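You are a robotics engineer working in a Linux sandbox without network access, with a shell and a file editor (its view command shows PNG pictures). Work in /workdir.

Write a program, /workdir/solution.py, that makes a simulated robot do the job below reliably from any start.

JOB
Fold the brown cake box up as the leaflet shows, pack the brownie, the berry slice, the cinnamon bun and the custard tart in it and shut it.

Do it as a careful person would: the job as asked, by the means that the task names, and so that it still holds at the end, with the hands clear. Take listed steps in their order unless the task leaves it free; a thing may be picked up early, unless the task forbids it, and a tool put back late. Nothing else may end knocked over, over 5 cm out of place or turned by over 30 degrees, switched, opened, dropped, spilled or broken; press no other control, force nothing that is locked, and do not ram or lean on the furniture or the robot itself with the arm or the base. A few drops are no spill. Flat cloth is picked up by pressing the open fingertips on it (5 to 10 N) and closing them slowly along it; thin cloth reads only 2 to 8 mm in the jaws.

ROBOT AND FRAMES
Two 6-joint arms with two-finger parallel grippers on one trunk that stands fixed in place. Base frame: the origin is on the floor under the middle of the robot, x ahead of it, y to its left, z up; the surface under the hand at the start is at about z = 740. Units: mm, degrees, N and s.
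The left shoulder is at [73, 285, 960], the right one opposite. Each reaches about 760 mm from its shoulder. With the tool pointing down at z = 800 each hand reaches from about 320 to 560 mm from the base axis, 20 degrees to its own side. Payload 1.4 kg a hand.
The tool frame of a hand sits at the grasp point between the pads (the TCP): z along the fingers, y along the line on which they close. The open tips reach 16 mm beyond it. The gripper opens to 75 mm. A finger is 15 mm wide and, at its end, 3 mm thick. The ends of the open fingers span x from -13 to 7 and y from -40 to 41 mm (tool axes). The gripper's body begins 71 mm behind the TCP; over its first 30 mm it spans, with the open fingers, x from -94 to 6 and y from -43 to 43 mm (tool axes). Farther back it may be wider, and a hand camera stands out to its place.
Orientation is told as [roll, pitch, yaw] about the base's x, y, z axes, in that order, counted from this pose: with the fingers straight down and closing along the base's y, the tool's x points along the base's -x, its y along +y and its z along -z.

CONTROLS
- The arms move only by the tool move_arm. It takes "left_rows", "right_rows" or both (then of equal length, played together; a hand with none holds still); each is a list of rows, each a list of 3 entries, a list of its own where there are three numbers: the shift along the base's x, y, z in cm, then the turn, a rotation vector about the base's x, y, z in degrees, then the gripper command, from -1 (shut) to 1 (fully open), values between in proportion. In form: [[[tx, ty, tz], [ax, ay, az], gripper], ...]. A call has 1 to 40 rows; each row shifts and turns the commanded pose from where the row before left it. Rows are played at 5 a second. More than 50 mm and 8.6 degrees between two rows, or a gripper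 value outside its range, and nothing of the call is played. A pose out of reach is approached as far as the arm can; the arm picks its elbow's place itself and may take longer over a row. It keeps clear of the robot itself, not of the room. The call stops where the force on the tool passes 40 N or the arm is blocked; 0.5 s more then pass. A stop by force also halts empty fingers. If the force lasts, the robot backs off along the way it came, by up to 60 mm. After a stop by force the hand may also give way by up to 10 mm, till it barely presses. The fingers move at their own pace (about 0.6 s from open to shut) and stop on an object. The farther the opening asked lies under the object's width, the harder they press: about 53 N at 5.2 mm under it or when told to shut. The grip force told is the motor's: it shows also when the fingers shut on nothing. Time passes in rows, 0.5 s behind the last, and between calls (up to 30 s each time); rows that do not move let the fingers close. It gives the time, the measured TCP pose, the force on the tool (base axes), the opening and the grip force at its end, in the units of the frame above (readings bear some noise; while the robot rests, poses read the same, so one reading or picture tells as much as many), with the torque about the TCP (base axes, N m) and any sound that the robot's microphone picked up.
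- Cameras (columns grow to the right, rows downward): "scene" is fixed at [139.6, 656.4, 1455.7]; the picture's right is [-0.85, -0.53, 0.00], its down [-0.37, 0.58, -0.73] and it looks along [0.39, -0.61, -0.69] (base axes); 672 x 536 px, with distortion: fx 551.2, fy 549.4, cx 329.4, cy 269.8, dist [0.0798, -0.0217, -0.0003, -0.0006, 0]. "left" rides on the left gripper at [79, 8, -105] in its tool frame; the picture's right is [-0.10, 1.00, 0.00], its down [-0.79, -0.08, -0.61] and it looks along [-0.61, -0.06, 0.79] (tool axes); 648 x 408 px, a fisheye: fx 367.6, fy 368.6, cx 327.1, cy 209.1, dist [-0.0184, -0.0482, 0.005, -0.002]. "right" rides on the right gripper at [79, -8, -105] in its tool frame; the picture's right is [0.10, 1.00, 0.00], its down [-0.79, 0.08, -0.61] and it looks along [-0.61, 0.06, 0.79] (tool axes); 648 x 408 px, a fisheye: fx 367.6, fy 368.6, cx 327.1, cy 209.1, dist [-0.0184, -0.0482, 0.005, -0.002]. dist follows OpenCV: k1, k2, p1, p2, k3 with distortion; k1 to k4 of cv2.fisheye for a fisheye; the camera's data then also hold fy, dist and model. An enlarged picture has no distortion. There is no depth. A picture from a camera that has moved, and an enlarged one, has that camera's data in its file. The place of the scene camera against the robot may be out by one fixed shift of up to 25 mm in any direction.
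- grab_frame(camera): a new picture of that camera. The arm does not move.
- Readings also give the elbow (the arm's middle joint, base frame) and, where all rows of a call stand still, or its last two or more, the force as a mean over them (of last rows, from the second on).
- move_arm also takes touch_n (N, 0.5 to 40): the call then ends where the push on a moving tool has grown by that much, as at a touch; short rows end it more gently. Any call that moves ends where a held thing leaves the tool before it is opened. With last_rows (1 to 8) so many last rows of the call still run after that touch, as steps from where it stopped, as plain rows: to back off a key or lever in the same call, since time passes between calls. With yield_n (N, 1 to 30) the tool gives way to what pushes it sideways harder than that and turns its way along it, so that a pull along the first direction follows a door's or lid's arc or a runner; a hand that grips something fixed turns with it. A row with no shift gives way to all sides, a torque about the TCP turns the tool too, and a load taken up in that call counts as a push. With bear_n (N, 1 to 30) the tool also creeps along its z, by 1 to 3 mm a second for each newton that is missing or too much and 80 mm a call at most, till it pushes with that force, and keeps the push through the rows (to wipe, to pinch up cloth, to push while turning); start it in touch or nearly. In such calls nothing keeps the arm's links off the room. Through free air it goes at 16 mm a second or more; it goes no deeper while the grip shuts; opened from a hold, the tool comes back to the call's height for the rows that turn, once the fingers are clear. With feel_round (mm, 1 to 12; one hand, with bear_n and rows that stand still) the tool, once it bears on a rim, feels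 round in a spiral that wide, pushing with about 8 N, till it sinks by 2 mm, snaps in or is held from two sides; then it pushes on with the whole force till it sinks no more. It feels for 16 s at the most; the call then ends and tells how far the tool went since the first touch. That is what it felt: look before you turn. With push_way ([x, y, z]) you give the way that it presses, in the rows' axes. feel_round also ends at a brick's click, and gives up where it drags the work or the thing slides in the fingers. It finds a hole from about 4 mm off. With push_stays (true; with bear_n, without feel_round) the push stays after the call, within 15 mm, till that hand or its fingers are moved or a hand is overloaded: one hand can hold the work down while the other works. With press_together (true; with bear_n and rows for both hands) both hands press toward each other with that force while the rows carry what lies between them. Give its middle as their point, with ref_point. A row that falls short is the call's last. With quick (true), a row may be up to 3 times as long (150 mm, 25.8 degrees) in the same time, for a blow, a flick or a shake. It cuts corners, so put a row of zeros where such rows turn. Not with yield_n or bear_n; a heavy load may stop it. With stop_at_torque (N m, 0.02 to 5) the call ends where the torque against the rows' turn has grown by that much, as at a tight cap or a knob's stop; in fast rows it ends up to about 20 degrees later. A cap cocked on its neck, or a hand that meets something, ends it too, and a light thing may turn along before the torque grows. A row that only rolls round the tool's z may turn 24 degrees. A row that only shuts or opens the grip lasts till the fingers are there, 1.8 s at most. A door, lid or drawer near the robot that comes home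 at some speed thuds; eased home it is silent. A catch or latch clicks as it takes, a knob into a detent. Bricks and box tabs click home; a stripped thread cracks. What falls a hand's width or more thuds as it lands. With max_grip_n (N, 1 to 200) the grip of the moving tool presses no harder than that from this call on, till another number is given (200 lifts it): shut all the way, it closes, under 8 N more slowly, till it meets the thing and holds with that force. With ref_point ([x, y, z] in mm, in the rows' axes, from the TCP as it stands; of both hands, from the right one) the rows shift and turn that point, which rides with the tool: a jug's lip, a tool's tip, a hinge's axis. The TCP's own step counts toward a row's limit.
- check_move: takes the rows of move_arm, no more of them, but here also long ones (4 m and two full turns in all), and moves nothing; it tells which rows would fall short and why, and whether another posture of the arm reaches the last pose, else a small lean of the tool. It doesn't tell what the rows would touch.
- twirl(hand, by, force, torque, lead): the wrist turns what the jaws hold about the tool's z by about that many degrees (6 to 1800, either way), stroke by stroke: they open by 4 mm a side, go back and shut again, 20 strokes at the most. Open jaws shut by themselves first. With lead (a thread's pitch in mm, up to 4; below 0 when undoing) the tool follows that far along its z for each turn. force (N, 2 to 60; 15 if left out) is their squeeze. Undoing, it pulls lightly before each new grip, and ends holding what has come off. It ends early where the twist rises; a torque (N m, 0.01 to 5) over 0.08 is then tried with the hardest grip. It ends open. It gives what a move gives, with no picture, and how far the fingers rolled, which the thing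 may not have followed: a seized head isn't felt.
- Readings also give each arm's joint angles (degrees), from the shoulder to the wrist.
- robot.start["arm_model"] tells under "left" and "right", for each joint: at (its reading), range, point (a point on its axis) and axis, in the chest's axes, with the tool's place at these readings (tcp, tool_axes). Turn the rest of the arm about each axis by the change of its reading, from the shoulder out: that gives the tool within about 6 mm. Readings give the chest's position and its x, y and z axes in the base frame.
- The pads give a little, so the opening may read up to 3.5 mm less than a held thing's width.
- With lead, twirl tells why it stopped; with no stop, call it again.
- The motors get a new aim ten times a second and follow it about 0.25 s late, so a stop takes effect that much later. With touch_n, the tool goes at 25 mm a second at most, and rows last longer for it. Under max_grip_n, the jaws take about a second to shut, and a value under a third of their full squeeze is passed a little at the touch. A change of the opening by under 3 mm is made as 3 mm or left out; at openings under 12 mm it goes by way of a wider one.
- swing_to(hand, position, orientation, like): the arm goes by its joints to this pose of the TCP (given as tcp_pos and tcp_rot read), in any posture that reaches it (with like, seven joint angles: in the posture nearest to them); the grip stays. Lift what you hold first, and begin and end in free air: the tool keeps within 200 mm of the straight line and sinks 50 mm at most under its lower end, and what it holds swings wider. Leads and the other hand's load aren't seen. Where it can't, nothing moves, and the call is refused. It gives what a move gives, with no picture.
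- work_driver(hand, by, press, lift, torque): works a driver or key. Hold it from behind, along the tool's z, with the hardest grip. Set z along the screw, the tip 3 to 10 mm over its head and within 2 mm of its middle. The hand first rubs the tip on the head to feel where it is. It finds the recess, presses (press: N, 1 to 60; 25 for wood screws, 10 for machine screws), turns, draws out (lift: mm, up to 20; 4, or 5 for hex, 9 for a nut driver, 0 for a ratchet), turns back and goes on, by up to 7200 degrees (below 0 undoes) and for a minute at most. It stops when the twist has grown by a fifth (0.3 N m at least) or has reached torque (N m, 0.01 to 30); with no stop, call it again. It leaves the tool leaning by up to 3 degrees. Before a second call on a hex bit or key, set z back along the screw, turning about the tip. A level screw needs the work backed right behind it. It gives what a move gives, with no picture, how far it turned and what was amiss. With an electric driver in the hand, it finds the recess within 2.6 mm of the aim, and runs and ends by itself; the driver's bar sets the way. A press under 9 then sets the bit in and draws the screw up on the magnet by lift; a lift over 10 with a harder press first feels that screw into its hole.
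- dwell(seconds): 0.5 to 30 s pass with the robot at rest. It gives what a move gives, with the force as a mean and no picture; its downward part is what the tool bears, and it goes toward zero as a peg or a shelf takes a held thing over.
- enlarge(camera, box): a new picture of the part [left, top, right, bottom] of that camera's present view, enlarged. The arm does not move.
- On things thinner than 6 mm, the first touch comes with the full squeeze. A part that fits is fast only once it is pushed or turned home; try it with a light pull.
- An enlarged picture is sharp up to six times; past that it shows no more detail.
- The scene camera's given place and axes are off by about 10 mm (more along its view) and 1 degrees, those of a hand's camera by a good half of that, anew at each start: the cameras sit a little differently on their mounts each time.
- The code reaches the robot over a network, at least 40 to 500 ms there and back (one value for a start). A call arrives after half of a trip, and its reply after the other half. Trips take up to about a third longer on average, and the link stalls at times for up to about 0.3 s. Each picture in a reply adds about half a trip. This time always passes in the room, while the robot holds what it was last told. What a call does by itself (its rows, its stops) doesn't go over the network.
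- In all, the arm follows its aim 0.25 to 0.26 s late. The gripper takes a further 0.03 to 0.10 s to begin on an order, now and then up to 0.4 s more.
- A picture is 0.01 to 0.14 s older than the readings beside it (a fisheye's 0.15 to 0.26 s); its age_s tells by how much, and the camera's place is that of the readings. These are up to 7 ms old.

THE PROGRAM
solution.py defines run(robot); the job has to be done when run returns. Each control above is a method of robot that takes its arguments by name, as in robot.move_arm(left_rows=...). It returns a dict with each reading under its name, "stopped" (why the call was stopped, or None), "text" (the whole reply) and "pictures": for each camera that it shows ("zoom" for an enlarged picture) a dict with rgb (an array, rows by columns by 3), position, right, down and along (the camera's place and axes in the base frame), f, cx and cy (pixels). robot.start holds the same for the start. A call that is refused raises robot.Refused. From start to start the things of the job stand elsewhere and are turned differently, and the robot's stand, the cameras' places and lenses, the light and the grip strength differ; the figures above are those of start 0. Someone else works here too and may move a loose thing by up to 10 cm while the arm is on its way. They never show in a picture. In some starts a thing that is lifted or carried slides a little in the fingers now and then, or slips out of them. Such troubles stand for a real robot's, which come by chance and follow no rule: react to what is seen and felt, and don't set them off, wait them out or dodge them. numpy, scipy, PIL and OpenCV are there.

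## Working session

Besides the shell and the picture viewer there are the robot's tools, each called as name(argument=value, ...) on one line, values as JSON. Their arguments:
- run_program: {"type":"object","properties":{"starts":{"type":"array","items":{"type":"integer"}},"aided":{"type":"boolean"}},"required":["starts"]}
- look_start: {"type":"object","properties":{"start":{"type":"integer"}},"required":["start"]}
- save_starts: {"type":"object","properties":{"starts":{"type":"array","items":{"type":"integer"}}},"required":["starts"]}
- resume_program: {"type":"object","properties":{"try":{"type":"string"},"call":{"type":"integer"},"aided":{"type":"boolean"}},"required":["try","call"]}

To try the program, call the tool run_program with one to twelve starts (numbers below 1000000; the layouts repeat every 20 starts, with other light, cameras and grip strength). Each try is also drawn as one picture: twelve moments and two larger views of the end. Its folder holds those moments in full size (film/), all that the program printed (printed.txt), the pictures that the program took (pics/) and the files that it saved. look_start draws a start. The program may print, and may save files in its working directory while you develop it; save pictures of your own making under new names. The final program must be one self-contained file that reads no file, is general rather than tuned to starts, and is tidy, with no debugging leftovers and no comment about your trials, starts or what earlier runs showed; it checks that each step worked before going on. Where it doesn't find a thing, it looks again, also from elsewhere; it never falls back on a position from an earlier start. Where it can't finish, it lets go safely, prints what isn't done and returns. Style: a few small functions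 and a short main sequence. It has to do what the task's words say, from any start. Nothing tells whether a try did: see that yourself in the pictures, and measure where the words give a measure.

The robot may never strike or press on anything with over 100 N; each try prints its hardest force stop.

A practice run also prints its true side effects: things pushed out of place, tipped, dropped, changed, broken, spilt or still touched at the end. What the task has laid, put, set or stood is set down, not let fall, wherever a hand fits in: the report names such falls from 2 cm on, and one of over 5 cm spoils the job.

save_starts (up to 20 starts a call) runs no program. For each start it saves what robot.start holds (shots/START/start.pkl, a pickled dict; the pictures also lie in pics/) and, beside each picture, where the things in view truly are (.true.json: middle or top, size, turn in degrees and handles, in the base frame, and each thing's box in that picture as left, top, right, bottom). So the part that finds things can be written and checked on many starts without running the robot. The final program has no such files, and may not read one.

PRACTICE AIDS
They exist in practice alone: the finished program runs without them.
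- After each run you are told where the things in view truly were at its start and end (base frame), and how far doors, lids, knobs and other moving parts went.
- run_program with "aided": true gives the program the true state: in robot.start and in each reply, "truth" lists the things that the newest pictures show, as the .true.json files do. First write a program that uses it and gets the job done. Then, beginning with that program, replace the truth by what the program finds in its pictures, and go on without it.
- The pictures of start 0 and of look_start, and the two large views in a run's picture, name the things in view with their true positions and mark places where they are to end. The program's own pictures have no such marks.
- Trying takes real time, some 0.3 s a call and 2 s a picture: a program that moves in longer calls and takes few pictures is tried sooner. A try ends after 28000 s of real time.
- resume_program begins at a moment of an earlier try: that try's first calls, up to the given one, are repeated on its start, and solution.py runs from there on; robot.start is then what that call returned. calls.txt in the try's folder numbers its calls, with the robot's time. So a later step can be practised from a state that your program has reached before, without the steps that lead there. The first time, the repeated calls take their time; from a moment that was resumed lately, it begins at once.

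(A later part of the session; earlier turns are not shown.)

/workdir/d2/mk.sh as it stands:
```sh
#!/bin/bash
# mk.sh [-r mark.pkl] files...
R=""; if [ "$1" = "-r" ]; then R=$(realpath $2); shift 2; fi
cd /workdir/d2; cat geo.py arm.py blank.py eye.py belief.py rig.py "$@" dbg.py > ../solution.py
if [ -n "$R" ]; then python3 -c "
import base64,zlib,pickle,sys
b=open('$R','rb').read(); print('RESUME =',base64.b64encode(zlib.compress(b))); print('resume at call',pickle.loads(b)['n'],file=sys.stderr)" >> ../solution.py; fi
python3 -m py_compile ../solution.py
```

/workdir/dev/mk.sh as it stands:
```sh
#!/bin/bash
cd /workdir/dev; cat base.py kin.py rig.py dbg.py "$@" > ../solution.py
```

View /workdir/tmp/v.png

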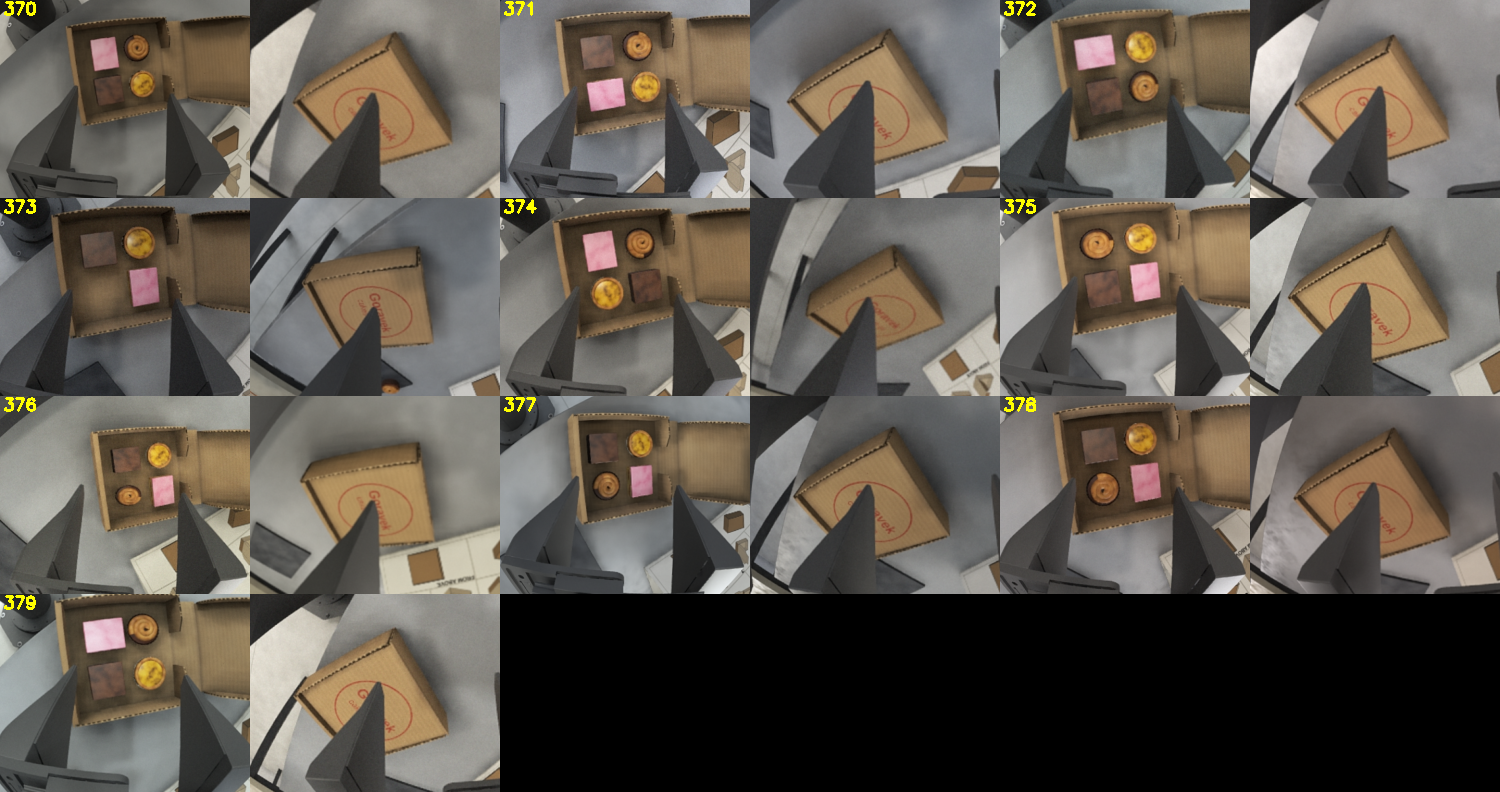

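```bash
cd /workdir && for s in 373 375 376; do echo == $s; ls runs/119_start$s; cat runs/119_start$s/printed.txt; wc -l runs/119_start$s/calls.txt; done; cat tmp/tl.py; cat d3/rig.py
```

```text
== 373
calls.txt
film
film.png
pics
printed.txt
solution.py
The box is folded, packed and shut.
562 runs/119_start373/calls.txt
== 375
calls.txt
film
film.png
pics
printed.txt
solution.py
Another try to raise the right side wall: the left hand ran into something.
Another try to raise the right side wall: the left hand ran into something.
Another try to raise the right side wall: the left hand ran into something.
Another try to raise the right side wall: the left hand ran into something.
Another try to raise the right side wall: the left hand ran into something.
Another try to raise the right side wall: the left hand ran into something.
The box is folded, packed and shut.
744 runs/119_start375/calls.txt
== 376
calls.txt
film
film.png
pics
printed.txt
solution.py
Another try to pack a cake: the cake is not in the hand.
Another try to pack a cake: the cake is not in the hand.
Another try to pack a cake: the berry slice is not where it was.
The box is folded, packed and shut.
711 runs/119_start376/calls.txt
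import sys,glob
d='runs/'+sys.argv[1]
L=[l.split() for l in open(d+'/calls.txt')]
t=[float(l[1]) for l in L]; n=len(L)
P=sorted((f.split('/')[-1][:-4] for f in glob.glob(d+'/pics/*.png')),key=lambda f:int(f.split('_')[0]))
G=[i for i,l in enumerate(L) if l[3]=='grab_frame']; name=dict(zip(G[::-1],P[::-1]))
a,b=int(sys.argv[2]),int(sys.argv[3])
print(' '.join(('\n%s:%s'%(l[0],name.get(i)) if l[3]=='grab_frame' else '%.1f'%(t[i]-t[i-1])) for i,l in enumerate(L) if a<=i<b))


# ---------------------------------------------------------------- the robot

TIP = np.array([0, 0, 16.0])


class Trouble(Exception):
    """A step did not work."""


class Rig:
    """The robot, moved by where its hands truly are."""

    def __init__(self, robot):
        self.robot, self.last, self.belief = robot, robot.start, Belief()
        self.command = {hand: self.reading(hand) for hand in SIDE}
        self.opening = {hand: 75.0 for hand in SIDE}
        self.told = {hand: inv(self.reading(hand)) @ camera_pose(robot.start['pictures'][hand]) for hand in SIDE}
        self.mount, self.mount_fit, self.looked_from = dict(self.told), dict.fromkeys(SIDE, 0), dict(self.command)
        self.leaflet, self.food, self.cakes, self.table_edge, self.slate, self.view = [], [], {}, 0, None, None
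        self.busy, self.clicks, self.grip_key, self.grasp, self.last_key, self.failed_key = set(), 0, None, None, None, None
        for hand in SIDE:
            self.fit_mount(hand, prepare(robot.start['pictures'][hand], self.mount[hand], self.width(hand)))

    def fit_mount(self, hand, pic):
        """Takes a camera's place on its hand from the picture that shows the open fingers best."""
        if self.mount_fit[hand] < 0.8 and self.width(hand) > 50:
            fit, mount = camera_in_hand(pic, self.told[hand], self.width(hand))
            if fit > self.mount_fit[hand]:
                self.mount_fit[hand], self.mount[hand] = fit, mount

    def reading(self, hand):
        return pose(self.last[hand + '_tcp_pos'], Rotation.from_euler('xyz', self.last[hand + '_tcp_rot'], degrees=True).as_matrix() @ DOWN)

    def joints(self, hand):
        return np.delete(np.array(self.last[hand + '_joint angles'], float), 2)

    def width(self, hand):
        return min(75.0, self.last[hand + '_width'])

    def tool(self, hand):
        """Where the tool truly is."""
        return self.reading(hand) @ twist(self.belief.error(hand, self.joints(hand)) @ self.belief.mean)

    def joints_for(self, hand, T):
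        q = self.belief.joints(hand, T)
        if not np.isnan(q[0]):
            q = ik(hand, T @ inv(twist(self.belief.error(hand, q) @ self.belief.mean)))
        if np.isnan(q[0]):
            raise Trouble(f'the {hand} hand cannot reach {T[:3, 3].round()}')
        return in_range(q)

    def aim(self, hand, T, force=None, at=TIP):
        """The pose to command so that the soft arm comes to T, pushing with that force at that point of the tool."""
        q = self.joints_for(hand, T)
        return fk(hand, q if force is None else in_range(q + torques(hand, q, force, at) / STIFFNESS))

    def steps(self, hand, way, step, turn):
        """Divides a list of (commanded pose, opening) into rows' worth."""
        steps, last = [], self.command[hand]
        for T, opening in way:
            shift, spin = T[:3, 3] - last[:3, 3], untwist(T @ inv(last))[3:]
            n = int(max(np.linalg.norm(shift) / step, np.linalg.norm(spin) / turn)) + 1
            steps += [(pose(last[:3, 3] + shift * i / n, twist(np.r_[0, 0, 0, spin * i / n])[:3, :3] @ last[:3, :3]), opening) for i in range(1, n + 1)]
            last = T
        return steps

    def row(self, hand, T, opening):
        shift, spin = T[:3, 3] - self.command[hand][:3, 3], untwist(T @ inv(self.command[hand]))[3:]
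        self.command[hand], self.opening[hand] = T, opening
        return [(shift / 10).tolist(), spin.tolist(), float(np.clip(opening / 37.5 - 1, -1, 1))]

    def play(self, ways, step=40, turn=8, wait=0, **options):
        """Moves one hand or both along their ways; false if they did not get to the end."""
        for call in range(60):
            if not ways:
                return True
            steps = {hand: self.steps(hand, way, step, turn) for hand, way in ways.items()}
            count = max(map(len, steps.values())) + wait
            steps = {hand: s + s[-1:] * (count - len(s)) for hand, s in steps.items()}
            self.last = self.robot.move_arm(**{hand + '_rows': [self.row(hand, *s) for s in steps[hand][:40]] for hand in steps}, **options)
            note(self, ways)  # DEBUG
            text, played = self.last['text'], 40
            self.clicks += text.count('click')
            if short := re.search(r'out of reach\D*(\d+)', text):
                self.command.update({hand: self.reading(hand) if f'{hand} hand out of' in text else s[int(short[1]) - 1][0] for hand, s in steps.items()})
                return False
            if self.last['stopped']:
                holding = {hand: [(self.command[hand], self.opening[hand])] for hand in self.busy - set(ways)}
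                self.command = {hand: self.reading(hand) for hand in SIDE}
                if 'left the tool' not in text or not self.play(holding, step=15):
                    return False
                played = int(re.search(r'stopped in row (\d+)', text)[1]) - (call < 4)
            ways, wait = {hand: s[played:] for hand, s in steps.items() if s[played:]}, 0
        return False

    def go(self, hand, T, opening=None, force=None, at=TIP, **options):
        return self.play({hand: [(self.aim(hand, T, force, at), self.opening[hand] if opening is None else opening)]}, **options)

    def grip(self, hand, opening, **options):
        return self.play({hand: [(self.command[hand], opening)]}, **options)

    def settle(self, hand, T, within=0.8):
        """Takes up what the joints' friction leaves of a move through free air."""
        for _ in range(4):
            if np.linalg.norm(apply(self.tool(hand), TIP) - apply(T, TIP)) < within:
                break
            q = ik(hand, self.command[hand]) + self.joints_for(hand, T) - ik(hand, self.reading(hand))
            if np.isnan(q[0]) or not self.play({hand: [(fk(hand, in_range(q)), self.opening[hand])]}):
                break

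    def push(self, hand):
        return -np.array(self.last[hand + '_ft_force'])

    def picture(self, hand):
        """A new picture, and the function that gives its camera's true pose from the belief's mean."""
        self.last = {**self.last, **self.robot.grab_frame(camera=hand)}
        pic, other = prepare(self.last['pictures'][hand], self.mount[hand], self.width(hand)), OTHER[hand]
        self.fit_mount(hand, pic)
        read, error = camera_pose(pic) @ inv(self.told[hand]), self.belief.error(hand, self.joints(hand))
        keep = 0.9 * np.exp(-np.linalg.norm(untwist(inv(self.looked_from[hand]) @ read) / [150, 150, 150, 40, 40, 40]))
        self.belief.loosen((hand, 'slack'), SLACK * np.sqrt(1 - keep**2), keep)
        self.looked_from[hand] = read

        def camera(mean):
            return read @ twist(error @ mean) @ self.mount[hand]

        body = np.vstack([balls(other, self.joints(other), self.width(other)), CHEST])
        body[:, :3] = apply(inv(camera(self.belief.mean)), body[:, :3])
        hide_robot(pic, self.mount[hand], self.width(hand), body)
        return pic, camera

    def look(self, hand, shifted=3.0, spans=(0, 130)):
        """Brings the belief up to date with a picture of the box, which may have shifted. False if it is not found."""
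        pic, camera = self.picture(hand)
        self.belief.loosen('box', np.array([1, 1, 0, 0, 0, 0.4]) * shifted)
        for crease in ('back', 'lid') * int(self.belief.angles()['lid'] > 15):
            self.belief.loosen(crease, np.sqrt(np.maximum(0, 9 - self.belief.spread(crease)**2)))
        for span in spans:
            belief = deepcopy(self.belief)
            found = belief.update(pic, camera, span)
            noted(self, hand, pic, camera, belief, span)  # DEBUG
            if found:
                self.belief.mean, self.belief.cov = belief.mean, belief.cov
                break
        self.view = pic, camera(self.belief.mean)
        return found
```

```bash
cd /workdir && grep -n "def hold_gently" -A 32 tmp/final_v5.py; cat d3/grips.sh; cat tmp/lg.py; ls tmp | head -150; cat d3/all.sh; ls d3
```

```text
1738:def hold_gently(rig):
1739-    """Shuts the fingers softly on a cake if they read as empty twice. Gives the opening at which they stay, so that they cannot bite deeper."""
1740-    for opening, wait in ((rig.opening['right'], 0), (0, 14)):
1741-        if rig.last['right_gripper_force'] < 0.45:
1742-            rig.grip('right', opening, max_grip_n=GENTLY, wait=wait)
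1743-    if not 30 < rig.width('right') < 70:
1744-        raise Trouble('the cake is not in the hand')
1745-    return rig.opening['right'] or rig.width('right') - 0.3
1746-
1747-
1748-def move_cake(rig, way, put):
1749-    """Lifts the cake that lies between the fingers, carries it along these poses and sets it down."""
1750-    for poses, pace, within in ((way[:1], 10, np.inf), (way[1:], 25, 1.2), ([above(put, 9)], 8, 1.5)):
1751-        opening = hold_gently(rig)
1752-        follow(rig, 'right', [(T, opening) for T in poses], step=pace, turn=5)
1753-        rig.settle('right', poses[-1], within)
1754-    rig.play({'right': [(above(rig.command['right'], -7), opening)]}, step=3)
1755-    rig.grip('right', opening + 13, wait=5)
1756-    follow(rig, 'right', [(way[-1], opening + 13)], step=10)
1757-
1758-
1759-def pack_cake(rig):
1760-    """Packs the loose cake that is easiest to bring to the next free place."""
1761-    loose, plans = loose_cakes(rig), []
1762-    for name in [name for name in loose if slot_offsets(rig, name).min() < 45] or loose:
1763-        free = np.all([slot_offsets(rig, other) > 54 for other in CAKES if other != name], axis=0)
1764-        rig.food = cake_solids(rig, set(loose) - {name})
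1765-        for slot in SLOTS[free][:1]:
1766-            room, key, _ = roomiest(choices(rig, 'right', partial(pack_tracks, name, rig.cakes[name], slot)), other_arm(rig, 'right'), 15)
1767-            plans.append((room, name, key, slot))
1768-    name, key, slot = needs_room(max(plans, key=lambda plan: plan[0], default=[-np.inf]))
1769-    on_slate = np.abs(apply(inv(rig.slate), rig.cakes[name][:3, 3])[:2]).max() < 95
1770-    way, [(put, _)] = reach_cake(rig, name, lambda cake, *state: pack_tracks(name, cake, slot, *state), key)
#!/bin/bash
for r in /workdir/runs/$1; do echo -n "${r:14} "; grep -a "^  grip\|^  put\| off " $r/trace.txt | sed -E 's/^  (...)[a-z ]* off .*/| \1/; s/^  (grip|put).* w([0-9.]*\/[0-9.-]*) .*/\2/' | tr '\n' ' ' | cut -c1-200; done
import pickle,sys,numpy as np
L=pickle.load(open('runs/%s/log.pkl'%sys.argv[1],'rb'))
for k in range(int(sys.argv[2]),int(sys.argv[3])):
    r=L[k]['r']; t={x['name']:x for x in r.get('truth') or []}
    c=t.get(sys.argv[4],{}); b=t.get('brown cake box',{})
    odd=[l for l in r['text'].split('\n') if not l.startswith(('left_','right_','chest','clock','stops so'))]
    print(k,'%.1f'%r['clock'],np.round(r['right_tcp_pos']),r['right_width'],r['right_gripper_force'],'|',c.get('centre'),c.get('yaw'),c.get('tilt'),'|',b.get('centre'),b.get('yaw'),str(odd)[:150] if odd else '')
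a.png
a.txt
all0.png
all1.png
b.png
b.txt
b1.py
c1.py
c2.py
c3.py
c4.py
c5.py
c6.py
c7.py
c8.py
c9.py
cakes_before_exp.py
cakes_old.py
cs1.py
cs2.py
cs3.py
cs4.py
cs5.py
cs6.py
d3_v1
dr1.py
e.py
ed.py
f1.py
f2.py
fc1.py
fc2.py
final_try.py
final_v1.py
final_v2.py
final_v3.py
final_v4.py
final_v5.py
final_v6.py
final_v7.py
fing.pkl
fing.py
fing2.py
fing3.py
fing4.py
fitout.py
flex.pkl
g1.py
geo.py
h1.py
k1.pkl
k1.py
kin0.py
l.txt
l1.py
l2.py
l3.py
lastlooks.pkl
lay.py
lays.py
leaf0.png
leaf1.png
lg.py
m.jpg
m.png
m1.py
m2.png
m2.py
m3.py
maps.py
o1
o1.py
o1.txt
o2
o2.py
o2.txt
o3.py
o4.py
o5.py
o5a.txt
o5b.txt
o6.py
o7.py
o8.py
old.pkl
ortho.png
ortho.py
p1.py
p10.py
p2.py
p3.py
p4.py
p5.py
p6.py
p7.py
p8.py
p9.py
peek.py
q.py
q1.py
q2.py
q3.py
q4.py
q5.py
r1.py
r2.py
rp.py
s1.py
sh1.py
su
su1.py
su2.py
su3.py
su4.py
su5.py
survey_v6.py
sv.py
t.py
t1.pkl
t1.py
t2.py
t3.py
t4.py
t5.py
tl.py
tr.py
tr1.py
v.png
v000_left.jpg
v001_scene.jpg
v002_left.jpg
v003_scene.jpg
v004_left.jpg
v005_scene.jpg
v006_left.jpg
v007_scene.jpg
v008_left.jpg
v009_scene.jpg
v010_left.jpg
v011_scene.jpg
v012_left.jpg
v013_scene.jpg
v014_left.jpg
v015_scene.jpg
v016_left.jpg
v017_scene.jpg
v018_left.jpg
v019_scene.jpg
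v020_left.jpg
v021_scene.jpg
#!/bin/bash
# all.sh [mark.pkl]
cd /workdir; F="carry.py sides.py flaps.py front.py lid.py $(cd d3; ls cakes.py close.py 2>/dev/null) e2.py"
if [ -n "$1" ]; then d3/mk.sh -r $1 $F; else d3/mk.sh $F; fi; python3 -m pyflakes solution.py 2>/dev/null | grep -v "redefinition\|RESUME"
all.sh
arm.py
belief.py
blank.py
cakes.py
carry.py
close.py
core.py
dbg.py
e1.py
e2.py
e2_full.py
e3.py
e4.py
eye.py
final.sh
flaps.py
front.py
geo.py
grips.sh
head.txt
lid.py
lint.py
main.py
mk.sh
off.py
rig.py
shut.py
sides.py
survey.py
tr.sh
```

```bash
cd /workdir && python3 tmp/tl.py 119_start373 380 562; echo; echo; python3 tmp/tl.py 119_start375 540 700; echo; echo; python3 tmp/tl.py 119_start376 420 680; cat tmp/p1.py | head -80
```

```text
3.6 1.6 1.7 4.4 
385:437_left 5.3 
387:439_left 2.5 3.3 4.3 1.9 3.4 2.0 
394:447_left 7.5 4.7 1.5 1.5 3.2 
400:453_left 2.5 2.3 4.7 2.1 3.4 1.7 1.7 6.3 
409:463_left 7.0 
411:465_left 2.7 3.3 4.6 2.0 3.5 3.6 
418:472_left 9.6 4.7 1.5 1.5 2.9 
424:479_left 2.2 2.3 3.5 2.2 3.5 1.7 1.9 2.5 
433:488_left 6.9 
435:490_left 3.7 
437:492_left 6.0 4.7 2.9 1.8 3.6 
443:499_right 2.9 
445:501_right 2.3 
447:503_right 4.8 2.2 
450:506_right 1.5 1.0 1.9 1.6 1.5 1.4 1.5 1.5 1.4 2.0 1.2 1.2 2.0 4.1 1.1 1.1 1.2 1.1 2.2 1.5 2.3 2.1 5.8 
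474:531_right 3.0 
476:533_right 3.6 2.2 
479:536_right 1.3 2.1 1.1 1.0 1.1 1.1 1.5 1.5 1.5 1.5 1.4 1.6 2.1 4.1 1.1 2.3 1.1 1.5 2.3 2.3 4.4 
501:558_right 3.0 
503:561_right 4.9 2.1 
506:564_right 1.4 1.1 1.1 1.1 1.8 1.2 1.5 1.5 1.5 1.5 1.5 1.5 1.5 1.4 1.7 2.0 4.2 1.2 2.2 1.2 1.5 2.2 2.3 5.6 
531:589_right 4.5 
533:591_right 2.3 3.9 
536:595_left 2.2 1.1 8.3 1.7 4.5 3.5 2.1 3.2 
545:604_right 1.9 2.8 2.0 1.5 1.7 1.4 2.8 1.7 3.3 2.7 4.1 4.1 4.5 6.0 3.4 
561:621_left 9.3


3.3 
542:598_left 2.4 2.0 4.6 2.0 3.4 1.7 1.7 5.2 
551:608_left 6.8 
553:610_left 2.6 3.5 4.6 1.9 3.3 3.6 
560:617_left 9.5 4.9 1.4 1.4 3.0 
566:623_left 2.2 2.1 3.4 2.1 3.4 1.8 2.1 3.2 
575:633_left 8.0 4.6 3.1 6.2 
580:638_right 9.3 
582:640_right 2.0 
584:642_right 2.0 
586:644_right 3.6 
588:646_right 6.8 2.2 
591:649_right 1.4 1.2 1.2 1.0 1.9 1.1 1.5 1.4 1.5 1.4 1.5 1.5 2.0 2.1 1.6 2.2 2.1 4.1 1.0 1.0 2.1 1.1 1.0 1.0 1.5 2.2 2.1 5.5 
620:679_right 3.0 
622:681_right 2.0 
624:683_right 2.1 
626:685_right 3.7 
628:687_right 4.6 2.2 
631:690_right 1.3 1.8 1.0 1.5 1.5 1.5 1.4 1.5 1.9 1.5 2.0 4.1 1.0 2.0 1.3 1.0 1.0 1.5 2.3 2.0 4.4 
653:713_right 2.9 
655:715_right 7.0 2.2 
658:718_right 1.4 1.0 1.1 1.0 1.8 1.1 1.5 1.4 1.5 1.4 1.5 1.4 2.0 1.9 2.2 2.2 1.1 2.0 4.1 1.0 2.2 1.1 1.4 2.4 2.0 5.7 
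685:746_right 2.8 
687:748_right 4.8 2.2 
690:751_right 1.3 1.1 1.1 1.0 1.9 1.4 1.7 1.5 1.4 1.5



421:472_left 2.2 2.3 4.5 1.9 3.3 1.5 1.4 4.0 
430:481_left 5.2 
432:483_left 2.1 3.3 4.2 1.7 3.1 1.9 
439:491_left 6.7 4.3 1.3 1.3 2.9 
445:497_left 2.1 1.9 4.4 2.0 3.3 1.5 1.4 5.8 
454:506_left 6.4 
456:509_left 2.4 3.3 4.6 1.7 3.1 3.1 
463:516_left 8.9 4.5 1.3 1.2 2.6 
469:522_left 2.0 1.9 3.2 1.9 3.2 1.5 1.7 2.6 
478:532_left 6.6 
480:534_left 3.4 
482:536_left 5.1 4.5 3.1 3.5 
487:541_right 3.7 
489:543_right 2.5 
491:545_right 2.0 
493:547_right 5.2 2.0 
496:550_right 1.2 1.6 1.3 1.3 1.2 1.3 1.3 1.2 1.3 2.0 1.8 5.7 0.9 0.8 2.0 1.3 1.2 1.3 1.3 1.2 2.9 5.8 
519:574_right 3.7 
521:576_right 8.7 
523:578_right 5.3 
525:581_right 4.5 
527:583_right 6.1 2.0 
530:586_right 1.1 0.9 1.7 0.8 0.9 1.3 1.2 1.3 1.3 1.2 1.3 1.8 1.4 1.5 1.5 0.9 1.1 1.8 1.9 1.2 1.3 3.0 5.8 
554:610_right 3.7 
556:612_right 8.5 
558:615_right 5.3 
560:617_right 3.7 2.0 
563:620_right 2.9 3.5 
566:623_right 3.7 
568:625_right 8.5 
570:627_right 5.3 
572:629_right 4.5 
574:631_right 1.9 
576:633_right 5.4 1.9 
579:636_right 1.0 0.9 1.7 0.8 1.3 1.3 1.2 1.3 1.3 1.8 1.8 4.7 0.9 2.0 0.9 1.3 2.0 2.1 4.8 
599:657_right 3.7 
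601:659_right 8.6 
603:661_right 5.5 
605:663_right 4.6 
607:665_right 1.9 
609:667_right 6.2 1.9 
612:670_right 1.1 0.9 0.8 0.9 1.7 1.3 1.2 1.3 1.3 1.2 1.3 1.3 1.8 2.0 0.9 1.4 2.0 1.8 3.9 0.9 2.0 0.9 1.3 2.0 2.1 5.6 
639:698_right 3.7 
641:700_right 8.5 
643:702_right 5.8 
645:704_right 3.5 2.0 
648:707_right 1.2 1.7 0.8 1.3 1.3 1.2 1.3 1.3 1.3 1.2 1.3 1.3 1.2 1.8 1.3 1.9 7.2 0.9 0.9 2.1 0.9 1.3 2.0 2.1 4.6 
674:734_right 3.8 
676:736_right 2.4 
678:738_right 2.3 
680:740_right
import os,sys
os.environ['MODS']='geo arm blank eye belief rig core survey carry sides flaps front lid cakes close'
exec(open('d3/off.py').read()); exec(open('tmp/lays.py').read())
def marked(run,m):
    d=pickle.load(open(f'runs/{run}/mark_{m}.pkl','rb')); rig=Fake(); rig.__dict__.update(d['rig']); rig.belief.__dict__.update(d['belief']); rig.busy=set(); return rig
if __name__=='__main__' and len(sys.argv)==1:
  for run in ('090_start91','090_start111'):
    rig=marked(run,'f'); rig.belief.mean[rig.belief.at['box']]=[404,83,740,0,0,-17]; rig.food=[]
    print(rig.belief.mean[rig.belief.at['right']])
    cake=pose([234,-215,FOOT],rot(Z,132+90))
    arm=balls('left',PARK['left'],0); tr=partial(pack_tracks,'berry slice',cake,SLOTS[3])
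    got={k:l for l,k,w in choices(rig,'right',tr)}
    for k,t in tr(rig.belief.box(),rig.belief.angles()):
        if k in got: print(k,round(got[k]),why(rig,'right',t,rig.belief.box(),rig.belief.angles(),(),arm))
```

```bash
cd /workdir && ls -d runs/1[01]* | tr '\n' ' '; echo; cat d3/e4.py; echo ------; cat d3/e3.py; echo -----; cat d3/e2.py; cat d3/mk.sh; cat d3/dbg.py
```

```text
runs/100_start329 runs/101_start329 runs/102_start329 runs/102_start330 runs/102_start331 runs/102_start332 runs/102_start333 runs/102_start334 runs/102_start335 runs/102_start336 runs/103_start336 runs/104_start336 runs/105_start340 runs/105_start341 runs/105_start342 runs/105_start343 runs/105_start344 runs/105_start345 runs/105_start346 runs/105_start347 runs/105_start348 runs/105_start349 runs/106_start348 runs/107_start348 runs/108_start348 runs/109_start348 runs/110_start348 runs/111_start350 runs/111_start351 runs/111_start352 runs/111_start353 runs/111_start354 runs/111_start355 runs/111_start356 runs/111_start357 runs/111_start358 runs/111_start359 runs/112_start352 runs/113_start352 runs/114_start352 runs/115_start342 runs/115_start348 runs/115_start352 runs/115_start357 runs/116_start360 runs/116_start361 runs/116_start362 runs/116_start363 runs/116_start364 runs/116_start365 runs/116_start366 runs/116_start367 runs/116_start368 runs/116_start369 runs/117_start366 runs/118_start360 runs/118_start366 runs/119_start370 runs/119_start371 runs/119_start372 runs/119_start373 runs/119_start374 runs/119_start375 runs/119_start376 runs/119_start377 runs/119_start378 runs/119_start379 


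def trial(rig):
    if stage(rig, 'a'):
        survey(rig)
        raise_sides(rig)
    stage(rig, 'b')
------


def loaded(rig, hand):
    saved, lf = deepcopy(rig.belief.__dict__), dict(rig.looked_from)
    rig.belief.loosen(('left', 'slack'), [4, 4, 4, 1.5, 1.5, 1.5])
    ok = rig.look('left', shifted=0, spans=(0,))
    s = '%s in%s out%s' % ('' if ok else '?', hand.tip(-1), hand.tip(1))
    rig.belief.__dict__.update(saved); rig.looked_from = lf
    return s


def probe(hand, tilt, name):
    rig = hand.rig
    T = hand.pose(19.5, 1.5, 75, tilt, 0)
    follow(rig, 'left', [(above(T, 50), 75), (above(T, 8), 75)], step=15, max_grip_n=200)
    rig.settle('left', above(T, 8), 1.5)
    rig.go('left', T, step=4)
    press(rig, 'left', T, -22 * Z, hand.corner(0, 0), deepest=10)
    s = 'tilt %.1f read %s%s F%s vis%s' % (tilt, hand.tip(-1), hand.tip(1), hand.push().round(), loaded(rig, hand))
    rig.grip('left', 58, max_grip_n=9, wait=4)
    s += ' w%.0f/%.0f' % (hand.width(), rig.last['left_gripper_force'])
    at = hand.tip(-1, 6)
    hand.go(*[hand.stop(*at, hand.width() + 6, t, force=(-2, -22), opening=58) for t in (-1, 1, 3, 5)])
    s += ' w%.0f a%.0f F%s' % (hand.width(), tang(name), hand.push().round())
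    hand.go(hand.stop(*hand.tip(-1), hand.width(), 0, force=(0, -4), opening=58))
    hand.go(hand.stop(*hand.tip(-1), hand.width(), 0, force=(0, -4), opening=75), hand.stop(*BITE[0][0]), step=20, max_grip_n=200)
    print(s)


def trial(rig):
    rig.look('left', spans=(250,)), rig.look('scene', shifted=0)
    park(rig, 'right')
    for s in (1, -1):
        name, tracks = ('side', s), side_tracks(rig, s)
        if roomiest(choices(rig, 'left', tracks), other_arm(rig, 'left'))[0] > 10:
            key = choose(rig, 'left', tracks, family(name))
            approach(rig, 'left', tracks, key, shifted=5)
            for tilt in (-2.5, -4.5, -0.5):
                probe(Stance(rig, 'left', rig.belief.box(), name, *key), tilt, name)
                rig.look('left', shifted=6)
-----


def trial(rig):
    if stage(rig, 'a'):
        survey(rig)
        raise_sides(rig)
    if stage(rig, 'b'):
        fold_ears(rig)
    if stage(rig, 'c'):
        raise_front(rig)
    if stage(rig, 'd'):
        raise_lid(rig)
    if stage(rig, 'e'):
        fold_lid_flaps(rig)
    if stage(rig, 'f'):
        pack_cakes(rig)
    if stage(rig, 'g'):
        shut_box(rig)
    stage(rig, 'h')
#!/bin/bash
# mk.sh [-r mark.pkl] files...
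R=""; if [ "$1" = "-r" ]; then R=$(realpath $2); shift 2; fi
cd /workdir/d3; cat geo.py arm.py blank.py eye.py belief.py rig.py core.py survey.py "$@" dbg.py > ../solution.py
if [ -n "$R" ]; then python3 -c "
import base64,zlib,pickle,sys
b=open('$R','rb').read(); print('RESUME =',base64.b64encode(zlib.compress(b))); print('resume at call',pickle.loads(b)['n'],file=sys.stderr)" >> ../solution.py; fi
python3 -m py_compile ../solution.py


import pickle
np.set_printoptions(precision=1, suppress=True, linewidth=200)
LOG = []
import builtins
OUT = []
def print(*a):
    OUT.append(' '.join(map(str, a)))
TRUE = {}
NAMES = {'front wall': 'front', 'wall top': 'rim', 'inner wall': 'inner', 'back wall': 'back', 'lid': 'lid', 'lid flap': 'tuck'}
for _n, _s in (('left', -1), ('right', 1)):
    NAMES.update({_n + ' side': ('side', _s), _n + ' front ear': ('ear', _s, -1), _n + ' back ear': ('ear', _s, 1), _n + ' lid wing': ('wing', _s)})
def short(k): return k if isinstance(k, str) else k[0] + ''.join('-+'[s > 0] for s in k[1:])
def take(r):
    for t in r.get('truth') or []:
        n = t['name'].replace('brown cake box', '').strip()
        TRUE[NAMES.get(n, n or 'box')] = t
def tang(k): return TRUE.get(k, {}).get('now', np.nan)
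def tstr(r=None):
    if r: take(r)
    b = TRUE.get('box', {})
    return 'T[%s %s%s %s]' % (' '.join('%.0f' % v for v in b.get('centre', [])), b.get('yaw'), ' tilt%s' % b['tilt'] if b.get('tilt') else '', changed('T', {k: t['now'] for k, t in TRUE.items() if 'now' in t}))
SEEN = {}
def changed(kind, d):
    out = [(k, a) for k, a in d.items() if abs(a - SEEN.get((kind, k), 0)) > 2]
    SEEN.update({(kind, k): a for k, a in out})
    return ' '.join('%s=%.0f' % (short(k), a) for k, a in out)
def bstr(b, m=None):
    x = (b.mean if m is None else m)[b.at['box']]
    return 'B[%.0f %.0f %.1f %.1f %s]' % (*x[:3], x[5], changed('B', b.angles(m)))
def compare(b):
    out = [(k, a) for k, a in b.angles().items() if abs(a - SEEN.get(('C', k), 0)) > 3 or abs(a - tang(k)) > 4]
    SEEN.update({('C', k): a for k, a in out})
    x, t = b.mean[b.at['box']], TRUE.get('box', {})
    off = np.r_[x[:2], x[5]] - [*t.get('centre', [0, 0])[:2], t.get('yaw', 0)]
    print('    ', *['%s=%.0f/%.0f' % (short(k), a, tang(k)) for k, a in out], *['?' + short(k) for k in b.unsure()], '' if np.abs(off * [1, 1, 4]).max() < 18 else 'OFF %s' % off.round())
def note(rig, ways):
    take(rig.last)
    odd = [re.sub(r' \(the readings.*|; the commanded pose is now the measured one|, approached as far as the arm can| on the tool passed its limit| \((left|right) hand\)', '', l)[:130] for l in rig.last['text'].split('\n') if not l.startswith(('left_', 'right_', 'chest', 'clock', 'stops so')) and 'joints allow' not in l and 'left the tool' not in l]
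    if odd: print('  ! %.0f' % rig.last['clock'], odd)
    LOG.append({'r': {k: v for k, v in rig.last.items() if k != 'pictures'}, 'cmd': dict(rig.command)})
def noted(rig, name, pic, camera, belief, span):
    mean, (matched, sought) = belief.mean, belief.score
    take(rig.last)
    im = pic['rgb'].copy()
    i, uv, n, outline = visible_edges(pic, rig.belief.places(mean, camera))
    for p, o in zip(uv, outline): cv2.circle(im, tuple((p * 8).astype(int).tolist()), 8, (0, 255, 255) if o else (255, 0, 0), -1, cv2.LINE_AA, 3)
    k = len(LOG); cv2.imwrite('v%03d_%s.jpg' % (k, name), im[:, :, ::-1])
    LOG.append({'r': {k: v for k, v in rig.last.items() if k != 'pictures'}, 'pic': {k: v for k, v in pic.items() if k not in ('grey', 'brown', 'clear', 'colour')}, 'cam': name, 'mean': mean, 'prior': (rig.belief.mean.copy(), rig.belief.cov.copy()), 'clear': np.packbits(pic['clear']), 'span': span, 'score': belief.score, 'mount': dict(rig.mount), 'told': rig.told, 'true': dict(TRUE)})
    if VERBOSE or sought > 40 and matched < 0.5 * sought and rig.slate is not None: print('  v%03d %s %d/%d' % (k, name, matched, sought), bstr(rig.belief, mean), tstr())
def noted_cakes(views, labels, cakes):
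    k = len(LOG); pic, cam = views[-1]
    LOG.append({'r': LOG[-1]['r'], 'cakes': cakes, 'cmd': None, 'views': [({a: v for a, v in p.items() if a not in ('grey', 'brown', 'clear', 'colour')}, np.packbits(p['clear']), c) for p, c in views], 'true': dict(TRUE)})
    im = pic['rgb'].copy()
    for name, C in cakes.items():
        s = CAKES[name]
        P = np.array([[a * s[0] / 2, b * s[1] / 2, 22] for a, b in ((1, 1), (1, -1), (-1, -1), (-1, 1))]) if len(s) > 1 else np.array([[27 * np.cos(a), 27 * np.sin(a), 22] for a in np.arange(0, 6.3, 0.3)])
        cv2.polylines(im, [(project(pic, apply(inv(cam) @ C, P)) * 8).astype(np.int32)], True, (0, 255, 255), 1, cv2.LINE_AA, 3)
    cv2.imwrite('c%03d.jpg' % k, im[:, :, ::-1])
def trace(rig, l, r):
    TRACE.append('| L%d,%d %d R%d,%d %d: %.0f/%.0f/%.0f%s' % (*l.tip(1), l.push()[0], *r.tip(), r.push()[0], tang('back'), tang('lid'), tang('tuck'), ' TILT%s' % TRUE['box']['tilt'] if TRUE['box'].get('tilt') else ''))
def snap(rig, *names):
    rig.robot.grab_frame(camera='left'); rig.robot.grab_frame(camera='scene'); rig.robot.enlarge(camera='scene', box=[190, 30, 390, 190]); fine(*names); tell(rig, 'left')
def in_box():
    b = TRUE['box']; T = inv(pose(b['centre'], rot(Z, b['yaw'])))
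    print('    true:', *['%s %s %.0f%s' % (n[:3], apply(T, TRUE[n]['centre']).round().astype(int), TRUE[n]['yaw'] - b['yaw'], ' TILT%s' % TRUE[n]['tilt'] if TRUE[n].get('tilt') else '') for n in CAKES if n in TRUE])
VERBOSE = False
SAID = [None]
def said(*a):
    if a[1:] != SAID[0]: print(*a)
    SAID[0] = a[1:]
def tell(rig, hand, what=''):
    r = rig.last
    print('  ' + what, apply(inv(rig.belief.box()) @ rig.tool(hand), TIP).round(), 'w%.1f/%.1f' % (r[hand + '_width'], r[hand + '_gripper_force']), 'F', (rig.push(hand) @ rig.belief.box()[:3, :3]).round(), tstr())
def fine(*names): print('     ', ' '.join('%s=%.1f' % (short(k), tang(k)) for k in names))
def tips(rig, h):
    T = inv(rig.belief.box()) @ rig.tool(h); w = rig.width(h)
    return np.round(apply(T, [[0, -w / 2, 16], [0, w / 2, 16]]), 1)
def say(rig, h, what=''):
    r = rig.last
    print(what, '%.0fs' % r['clock'], h[0], *tips(rig, h), 'w%.1f/%.0fN' % (r[h + '_width'], r[h + '_gripper_force']), 'F', np.round(-np.array(r[h + '_ft_force']) @ rig.belief.box()[:3, :3]), tstr())
class Counted:
    def __init__(s, robot, n): s.r, s.n, s.start, s.Refused = robot, n, robot.start, robot.Refused
    def __getattr__(s, k):
        def f(**kw):
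            out = getattr(s.r, k)(**kw); s.n += 1; take(out); return out
        return f
def mark(rig, name):
    d = {k: v for k, v in rig.__dict__.items() if k not in ('robot', 'belief', 'last', 'view')}
    pickle.dump({'rig': d, 'belief': rig.belief.__dict__, 'last': {k: v for k, v in rig.last.items() if k != 'pictures'}, 'n': rig.robot.n, 'name': name, 'true': TRUE}, open('mark_%s.pkl' % name, 'wb'))
    print('== mark', name, 'call', rig.robot.n, '%.0fs' % rig.last['clock'], tstr())
STAGE = [None]
def stage(rig, name):
    """True if this stage is to be run."""
    if STAGE[0] in (None, name):
        STAGE[0] = None; mark(rig, name); return True
    return False
def run(robot):
    take(robot.start)
    if 'RESUME' in globals():
        import base64, zlib
        d = pickle.loads(zlib.decompress(base64.b64decode(RESUME)))
        rig = Rig.__new__(Rig); rig.clicks = 0; rig.last_key = rig.failed_key = None; rig.mount_fit = dict.fromkeys(SIDE, 1); rig.__dict__.update(d['rig']); f = rig.__dict__.pop('furniture', None); rig.__dict__.update(dict(food=f[:1], leaflet=f[1:], cakes={}) if f else {}); rig.belief = Belief(); rig.belief.__dict__.update(d['belief'])
        rig.last, rig.robot, STAGE[0] = d['last'], Counted(robot, d['n']), d['name']; TRUE.update(d['true'])
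    else: rig = Rig(Counted(robot, 0))
    try: trial(rig)
    except Exception as e:
        import traceback; print('CRASH', repr(e), [(f.name, f.lineno) for f in traceback.extract_tb(e.__traceback__)][2:], tstr())
    finally:
        pickle.dump(LOG, open('log.pkl', 'wb')); open('trace.txt', 'w').write('\n'.join(OUT) + '\n')
        builtins.print(*[' '.join(l.split()[2:6:3]) for l in OUT if l.startswith('==')], '|', sum(l.startswith('Another') for l in OUT), 'retries', *[l[:200] for l in OUT if l.startswith('CRASH')])
```

```bash
cd /workdir && for r in 112 113 114 115 117 118; do d3/grips.sh "${r}_*" 2>/dev/null; echo; done | head -80
```

```text
112_start352 
113_start352 
114_start352 
115_start342 | cus 49.6/1.6 49.6/1.4 | ber 51.4/3.3 51.4/3.2 | bro 45.1/3.9 45.1/4.4 | cin 49.2/1.3 49.2/0.9 
115_start348 | cin 50.0/1.4 49.8/0.8 | bro 47.9/1.9 | ber 39.4/2.6 39.3/2.3 | cus 49.6/1.3 49.5/0.6 | bro 45.2/27.8 | bro 44.5/2.6 44.5/2.9 
115_start352 | cus 49.0/1.9 49.0/1.7 | ber 56.2/1.5 56.3/2.5 | bro 49.3/1.3 49.3/1.1 | cin 49.7/1.4 49.7/1.7 
115_start357 | cus 47.4/2.6 | cus 48.1/4.5 48.8/2.0 | ber 54.8/2.0 54.8/1.1 | bro 48.5/1.4 48.5/1.3 | cin 50.0/9.1 48.5/0.9 

117_start366 
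118_start360 118_start366 | cus 46.4/3.0 46.4/2.7 | ber 52.2/2.8 52.2/2.6 | bro 49.3/1.6 49.3/0.8 | cin 49.7/1.3 49.7/1.7 
```

```bash
cd /workdir && for r in 112 113 114; do echo == $r; cat runs/${r}_start352/printed.txt | cut -c1-400 | head -40; [ -f runs/${r}_start352/trace.txt ] && cut -c1-300 runs/${r}_start352/trace.txt | head -40; done; tail -40 runs/114_start352/solution.py | cut -c1-250
```

```text
== 112
3 57.0>55.6/0.0 53.9>52.7/0.5 50.8>50.8/1.2
3 57.4>56.5/0.1 54.3>52.7/0.5 51.2>51.1/0.7 48.1>46.8/3.1!
3 57.8>56.7/0.0 54.7>53.6/0.0 51.6>50.9/0.9 48.5>44.1/25.1
3 58.2>57.1/0.0 55.1>54.0/0.0 52.0>51.1/0.9 48.9>48.8/1.5
3 58.6>56.9/0.1 55.5>53.8/0.0 52.4>50.9/0.9 49.3>49.0/0.0 46.2>46.1/3.3!
3 59.0>59.9/0.1 55.9>54.0/0.1 52.8>51.5/0.3 49.7>49.7/1.4
3 59.4>59.8/0.0 56.3>56.7/0.0 53.2>53.6/0.1 50.1>47.5/2.9!
3 59.8>59.9/0.0 56.7>57.1/0.0 53.6>54.0/0.0 50.5>47.9/3.0!
200 57.0>56.9/0.1 53.9>53.8/0.0 50.8>50.9/0.7 47.7>47.3/2.4!
200 57.4>57.1/0.0 54.3>54.0/0.0 51.2>51.1/0.2 48.1>47.5/2.6!
200 57.8>57.4/0.1 54.7>54.5/0.1 51.6>51.7/0.4 48.5>47.9/2.3!
200 58.2>58.0/0.0 55.1>54.9/0.0 52.0>52.0/0.5 48.9>48.2/2.1!
200 58.6>59.0/0.0 55.5>56.0/0.0 52.4>52.0/0.2 49.3>49.3/1.4!
200 59.0>59.0/0.0 55.9>56.0/0.1 52.8>52.9/0.1 49.7>47.0/3.2!
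200 59.4>59.0/0.2 56.3>56.0/0.0 53.2>52.9/0.1 50.1>50.2/0.7! 47.0>46.6/2.7!
200 59.8>59.8/0.1 56.7>56.7/0.1 53.6>53.6/0.0 50.5>50.8/2.1!
== 113
1.0 49.0>48.8/2.8! 50.4>49.1/1.7! 51.1>51.3/1.1 50.4>49.7/1.4! 48.4>48.2/1.8! 48.8>49.1/1.6 50.0>49.5/2.0! 48.7>48.1/2.4! 49.2>48.6/1.6! 50.7>49.9/1.2! 49.8>49.1/1.2! 49.1>48.8/2.1! 48.5>48.2/2.2! 49.9>49.5/1.2! 48.4>48.1/2.1! 52.1>52.2/1.2 47.8>47.9/1.9! 48.7>48.4/1.8! 51.3>51.7/1.1! 48.2>47.3/2.5! 49.8>48.8/1.8! 45.1>44.8/2.5! 49.0>48.2/1.2! 47.3>47.0/2.6! 47.3>46.4/2.0 46.5>46.3/2.3! 45.9>46.1/
2.0 46.3>46.1/2.2! 43.7>44.1/3.0 42.9>43.4/4.0 41.8>41.9/5.4! 43.7>43.9/3.2 42.6>43.2/4.2 45.8>45.5/2.1! 43.4>43.6/3.4 44.7>44.5/2.7! 43.6>43.4/3.0! 43.2>43.6/3.2 43.5>43.4/3.3! 44.8>44.5/3.1! 43.6>43.7/3.3! 44.8>44.5/2.8! 44.5>44.3/3.0! 43.7>44.3/2.9 43.8>44.1/2.8 43.8>44.1/3.1 42.5>42.5/4.4!
3.0 41.9>41.9/5.3! 41.0>41.8/5.4 43.1>42.8/4.0! 43.3>43.4/3.7! 43.7>43.4/3.3! 41.9>41.9/5.4! 41.7>41.8/5.4! 43.0>43.6/3.2 43.6>43.6/3.5! 40.9>41.6/5.5 41.5>42.1/5.0 42.5>42.7/3.5!
4.0 40.7>41.6/4.7 39.2>40.1/7.3 39.7>40.5/6.5 41.1>41.2/5.2 40.0>40.7/6.2 40.7>41.6/4.9
== 114
[{'name': 'custard tart', 'centre': [513.0, -145.0, 759.0], 'size': [54.0, 54.0, 22.0], 'yaw': 83.0, 'tilt': 0, 'foot_top_z': [748.0, 770.0]}]
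1.0 48.8/1.9 50.0/1.3 47.5/2.4 49.9/1.4 50.0/1.4 48.4/1.8 49.9/1.1 48.2/1.9 48.8/1.3 47.3/2.4 48.8/1.8 48.4/2.0 47.9/1.9 49.3/1.7 47.9/3.0 52.0/1.1 48.2/1.5 45.2/3.7 47.5/2.1 48.1/1.6
1.0 46.1/2.8 48.4/1.4 47.9/1.7 47.7/1.1 46.6/2.2 46.3/2.7 47.3/1.7 47.9/1.7 47.2/1.8 46.8/1.9 49.1/1.6 47.5/1.6 46.1/2.6 48.2/1.4 49.5/1.6 46.4/2.5 47.0/1.7 48.2/1.6 49.0/1.1 47.3/1.8
1.0 46.1/2.8 46.6/2.4 47.9/1.7 48.4/1.8 48.4/1.7 47.9/1.8 48.2/1.4 48.2/1.8 47.7/1.5 46.3/2.8 46.1/2.4 46.6/2.6 48.2/1.2 48.4/1.1 47.9/2.1 47.3/2.2 50.2/1.2 46.6/1.8 47.2/2.0 47.5/1.3
[{'name': 'custard tart', 'centre': [513.0, -145.0, 759.0], 'size': [54.0, 54.0, 22.0], 'yaw': 83.0, 'tilt': 0, 'foot_top_z': [748.0, 770.0]}]
import numpy as np
def run(robot):
    def go(w, n):
        for k in range(4):
            r = robot.move_arm(right_rows=[[[0, 0, 0], [0, 0, 0], w / 37.5 - 1]] * n, max_grip_n=200)
            if not r['stopped']: break
        return r, k
    def tart():
        return [t for t in robot.grab_frame(camera='right')['truth'] if 'tart' in str(t)]
    rng = np.random.default_rng(1)
    print(tart())
    for limit, count in ((1.0, 20), (1.0, 20), (1.0, 20)):
        out = []
        for i in range(count):
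            w = 57 + rng.uniform(0, 3.2)
            go(w, 3)
            while w > 36:
                w -= 3.2
                r, k = go(w, 3)
                if r['right_gripper_force'] > limit: break
            out.append('%.1f/%.1f' % (r['right_width'], r['right_gripper_force']))
        print(limit, *out)
    go(75, 3)
    print(tart())
```

```bash
cd /workdir && cat tmp/peek.py; for r in 106 107 108 109 110; do cut -c1-600 runs/${r}_start348/printed.txt | head -8; done; cut -c1-900 runs/117_start366/printed.txt | head; sed -n '590,620p' runs/119_start375/calls.txt | cut -c1-200
```

```text
def run(robot):
    seen = {}
    for r in (robot.start, robot.grab_frame(camera='scene'), robot.grab_frame(camera='left'), robot.grab_frame(camera='right')):
        for t in r.get('truth') or []:
            seen[t['name'].replace('brown cake box', '').strip()] = t.get('now', (t.get('centre'), t.get('yaw')))
    print(seen)
start 49.0/1.4 [465.6, -229.9, 772.3]
hold 49.0/1.1 49.0/1.6 49.0/0.9 49.0/1.2 49.0/1.2 49.0/1.5 49.0/1.7 49.0/1.5
2 49.3/1.5>1.0 47.6/1.6>2.0 47.3/1.8>2.2 47.4/1.5>2.1 47.6/1.5>1.9 49.0/1.4>1.5 47.4/1.8>1.6 47.4/1.7>1.8 47.3/2.1>2.4 47.6/1.9>1.9 49.0/1.7>1.4 47.4/2.1>1.9 47.6/1.9>1.7 47.3/1.7>2.0
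2.5 47.6/2.0>1.8 45.6/3.1>3.1 47.4/1.5>1.9 46.8/2.5>2.4 47.3/2.2>2.2 47.4/1.7>2.0 47.4/1.4>2.0 47.6/1.4>1.9 47.3/1.6>1.8 47.4/2.2>1.9 47.3/2.2>2.1 47.6/1.7>1.9 47.3/2.5>2.1 47.4/1.9>1.6
3 47.3/1.9>2.1 47.4/2.1>1.7 47.4/2.2>2.1 46.6/2.9>2.4 47.4/2.1>2.1 43.4/4.6>4.8 43.5/4.6>4.7 43.4/4.7>4.8 43.2/4.6>4.7 43.0/4.9>4.9 43.4/4.3>4.3 44.4/3.4>3.6 44.0/3.8>3.8 44.2/3.8>3.3
lift 49.0/1.1
shake 49.0/1.1 49.0/1.3 49.0/1.0 49.0/1.2 49.0/1.1
regrip 49.0/1.7 49.0/1.5 49.0/1.2 49.0/1.2 49.0/1.7 49.0/0.4 49.0/0.9 49.0/1.3
down 49.0/1.4
49.3/1.4 49.3/0.9 44.5/3.6 44.5/3.6
46.1/2.1 46.1/2.6 46.1/2.4 46.1/2.4
47.4/1.8 47.4/1.7 47.4/1.9 47.4/2.3
46.1/2.4 46.1/2.7 46.1/3.0 46.1/3.1
['clock: 1057.2', 'right_tcp_pos: [364.0, 123.0, 827.2]', 'right_tcp_rot: [0.2, -23.1, 64.5]', 'right_ft_force: [-1.4, -1.6, -0.6]', 'right_mean force: [-1.4, -1.81, -0.22]', 'right_moment: [-0.01, -0.04, 0.0]', 'right_width: 49.0', 'right_gripper_force: 1.3', 'right_joint angles: [53.7, 50.4, 0.0, 67.7, 39.2, 85.6, -9.9]', 'right_elbow: [191.9, -119.9, 1128.0]', "right joints allow a turn about the tool's z of: [130.0, -110.0]"]
['clock: 1171.3', 'right_tcp_pos: [560.2, -148.7, 759.1]', 'right_tcp_rot: [2.7, -20.7, 77.4]', 'right_ft_force: [-1.4, -3.1, 24.3]', 'right_mean force: [-1.4, -3.53, 24.7]', 'right_moment: [0.03, 0.39, 0.07]', 'right_width: 66.3', 'right_gripper_force: 3.0', 'right_joint angles: [14.7, 68.2, 0.0, 48.1, 56.4, 70.4, -61.9]', 'right_elbow: [315.9, -232.9, 1058.0]', "right joints allow a turn about the tool's z of: [40.0, -50.0]", 'stops so far: 1, the hardest at 52 N']
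2 45.7/3.2>45.7/2.5 49.0/1.2>49.0/1.5 47.6/2.1>47.6/2.0 49.0/1.4>49.0/1.1 49.1/0.8>44.4/3.8! 49.0/1.2>49.0/1.5 49.0/0.7>49.0/1.3
2.5 49.1/1.3>44.5/3.7! 47.3/2.5>47.3/1.6 47.4/1.7>47.4/1.6 49.0/1.1>44.4/6.5!
3.5 41.8/2.8>41.8/3.0 44.4/1.4>41.0/0.1! 37.6/3.8>37.6/3.2
{'': ([380.0, 157.0, 741.0], -33.0), 'brownie': ([431.0, 168.0, 754.0], 57.0), 'inside': (None, -33.0), 'berry slice': ([333.0, 146.0, 754.0], 147.0), 'cinnamon bun': ([370.0, 205.0, 756.0], -137.0), 'custard tart': ([393.0, 113.0, 754.0], 81.0), 'wall top': 84.0, 'inner wall': 95.2, 'front wall': 89.5, 'right front ear': 89.6, 'left front ear': 89.6, 'right side': 89.0, 'left side': 89.6, 'right back ear': 93.9, 'left lid wing': 68.8, 'serving slate': ([413.0, -87.0, 744.0], 69.0), 'left back ear': 84.4, 'right lid wing': 96.4}
590 1305.5 s move_arm
591 1305.8 s grab_frame
592 1307.2 s move_arm
593 1308.4 s move_arm
594 1309.6 s move_arm
595 1310.6 s move_arm
596 1312.5 s move_arm
597 1313.6 s move_arm
598 1315.1 s move_arm
599 1316.5 s move_arm
600 1318.0 s move_arm
601 1319.4 s move_arm
602 1320.9 s move_arm
603 1322.4 s move_arm
604 1324.4 s move_arm
605 1326.5 s move_arm
606 1328.1 s move_arm
607 1330.3 s move_arm
608 1332.4 s move_arm
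609 1336.5 s move_arm
610 1337.5 s move_arm
611 1338.5 s move_arm
612 1340.6 s move_arm
613 1341.7 s move_arm
614 1342.7 s move_arm
615 1343.7 s move_arm
616 1345.2 s move_arm
617 1347.4 s move_arm
618 1349.5 s move_arm
619 1355.0 s move_arm
620 1355.4 s grab_frame
```

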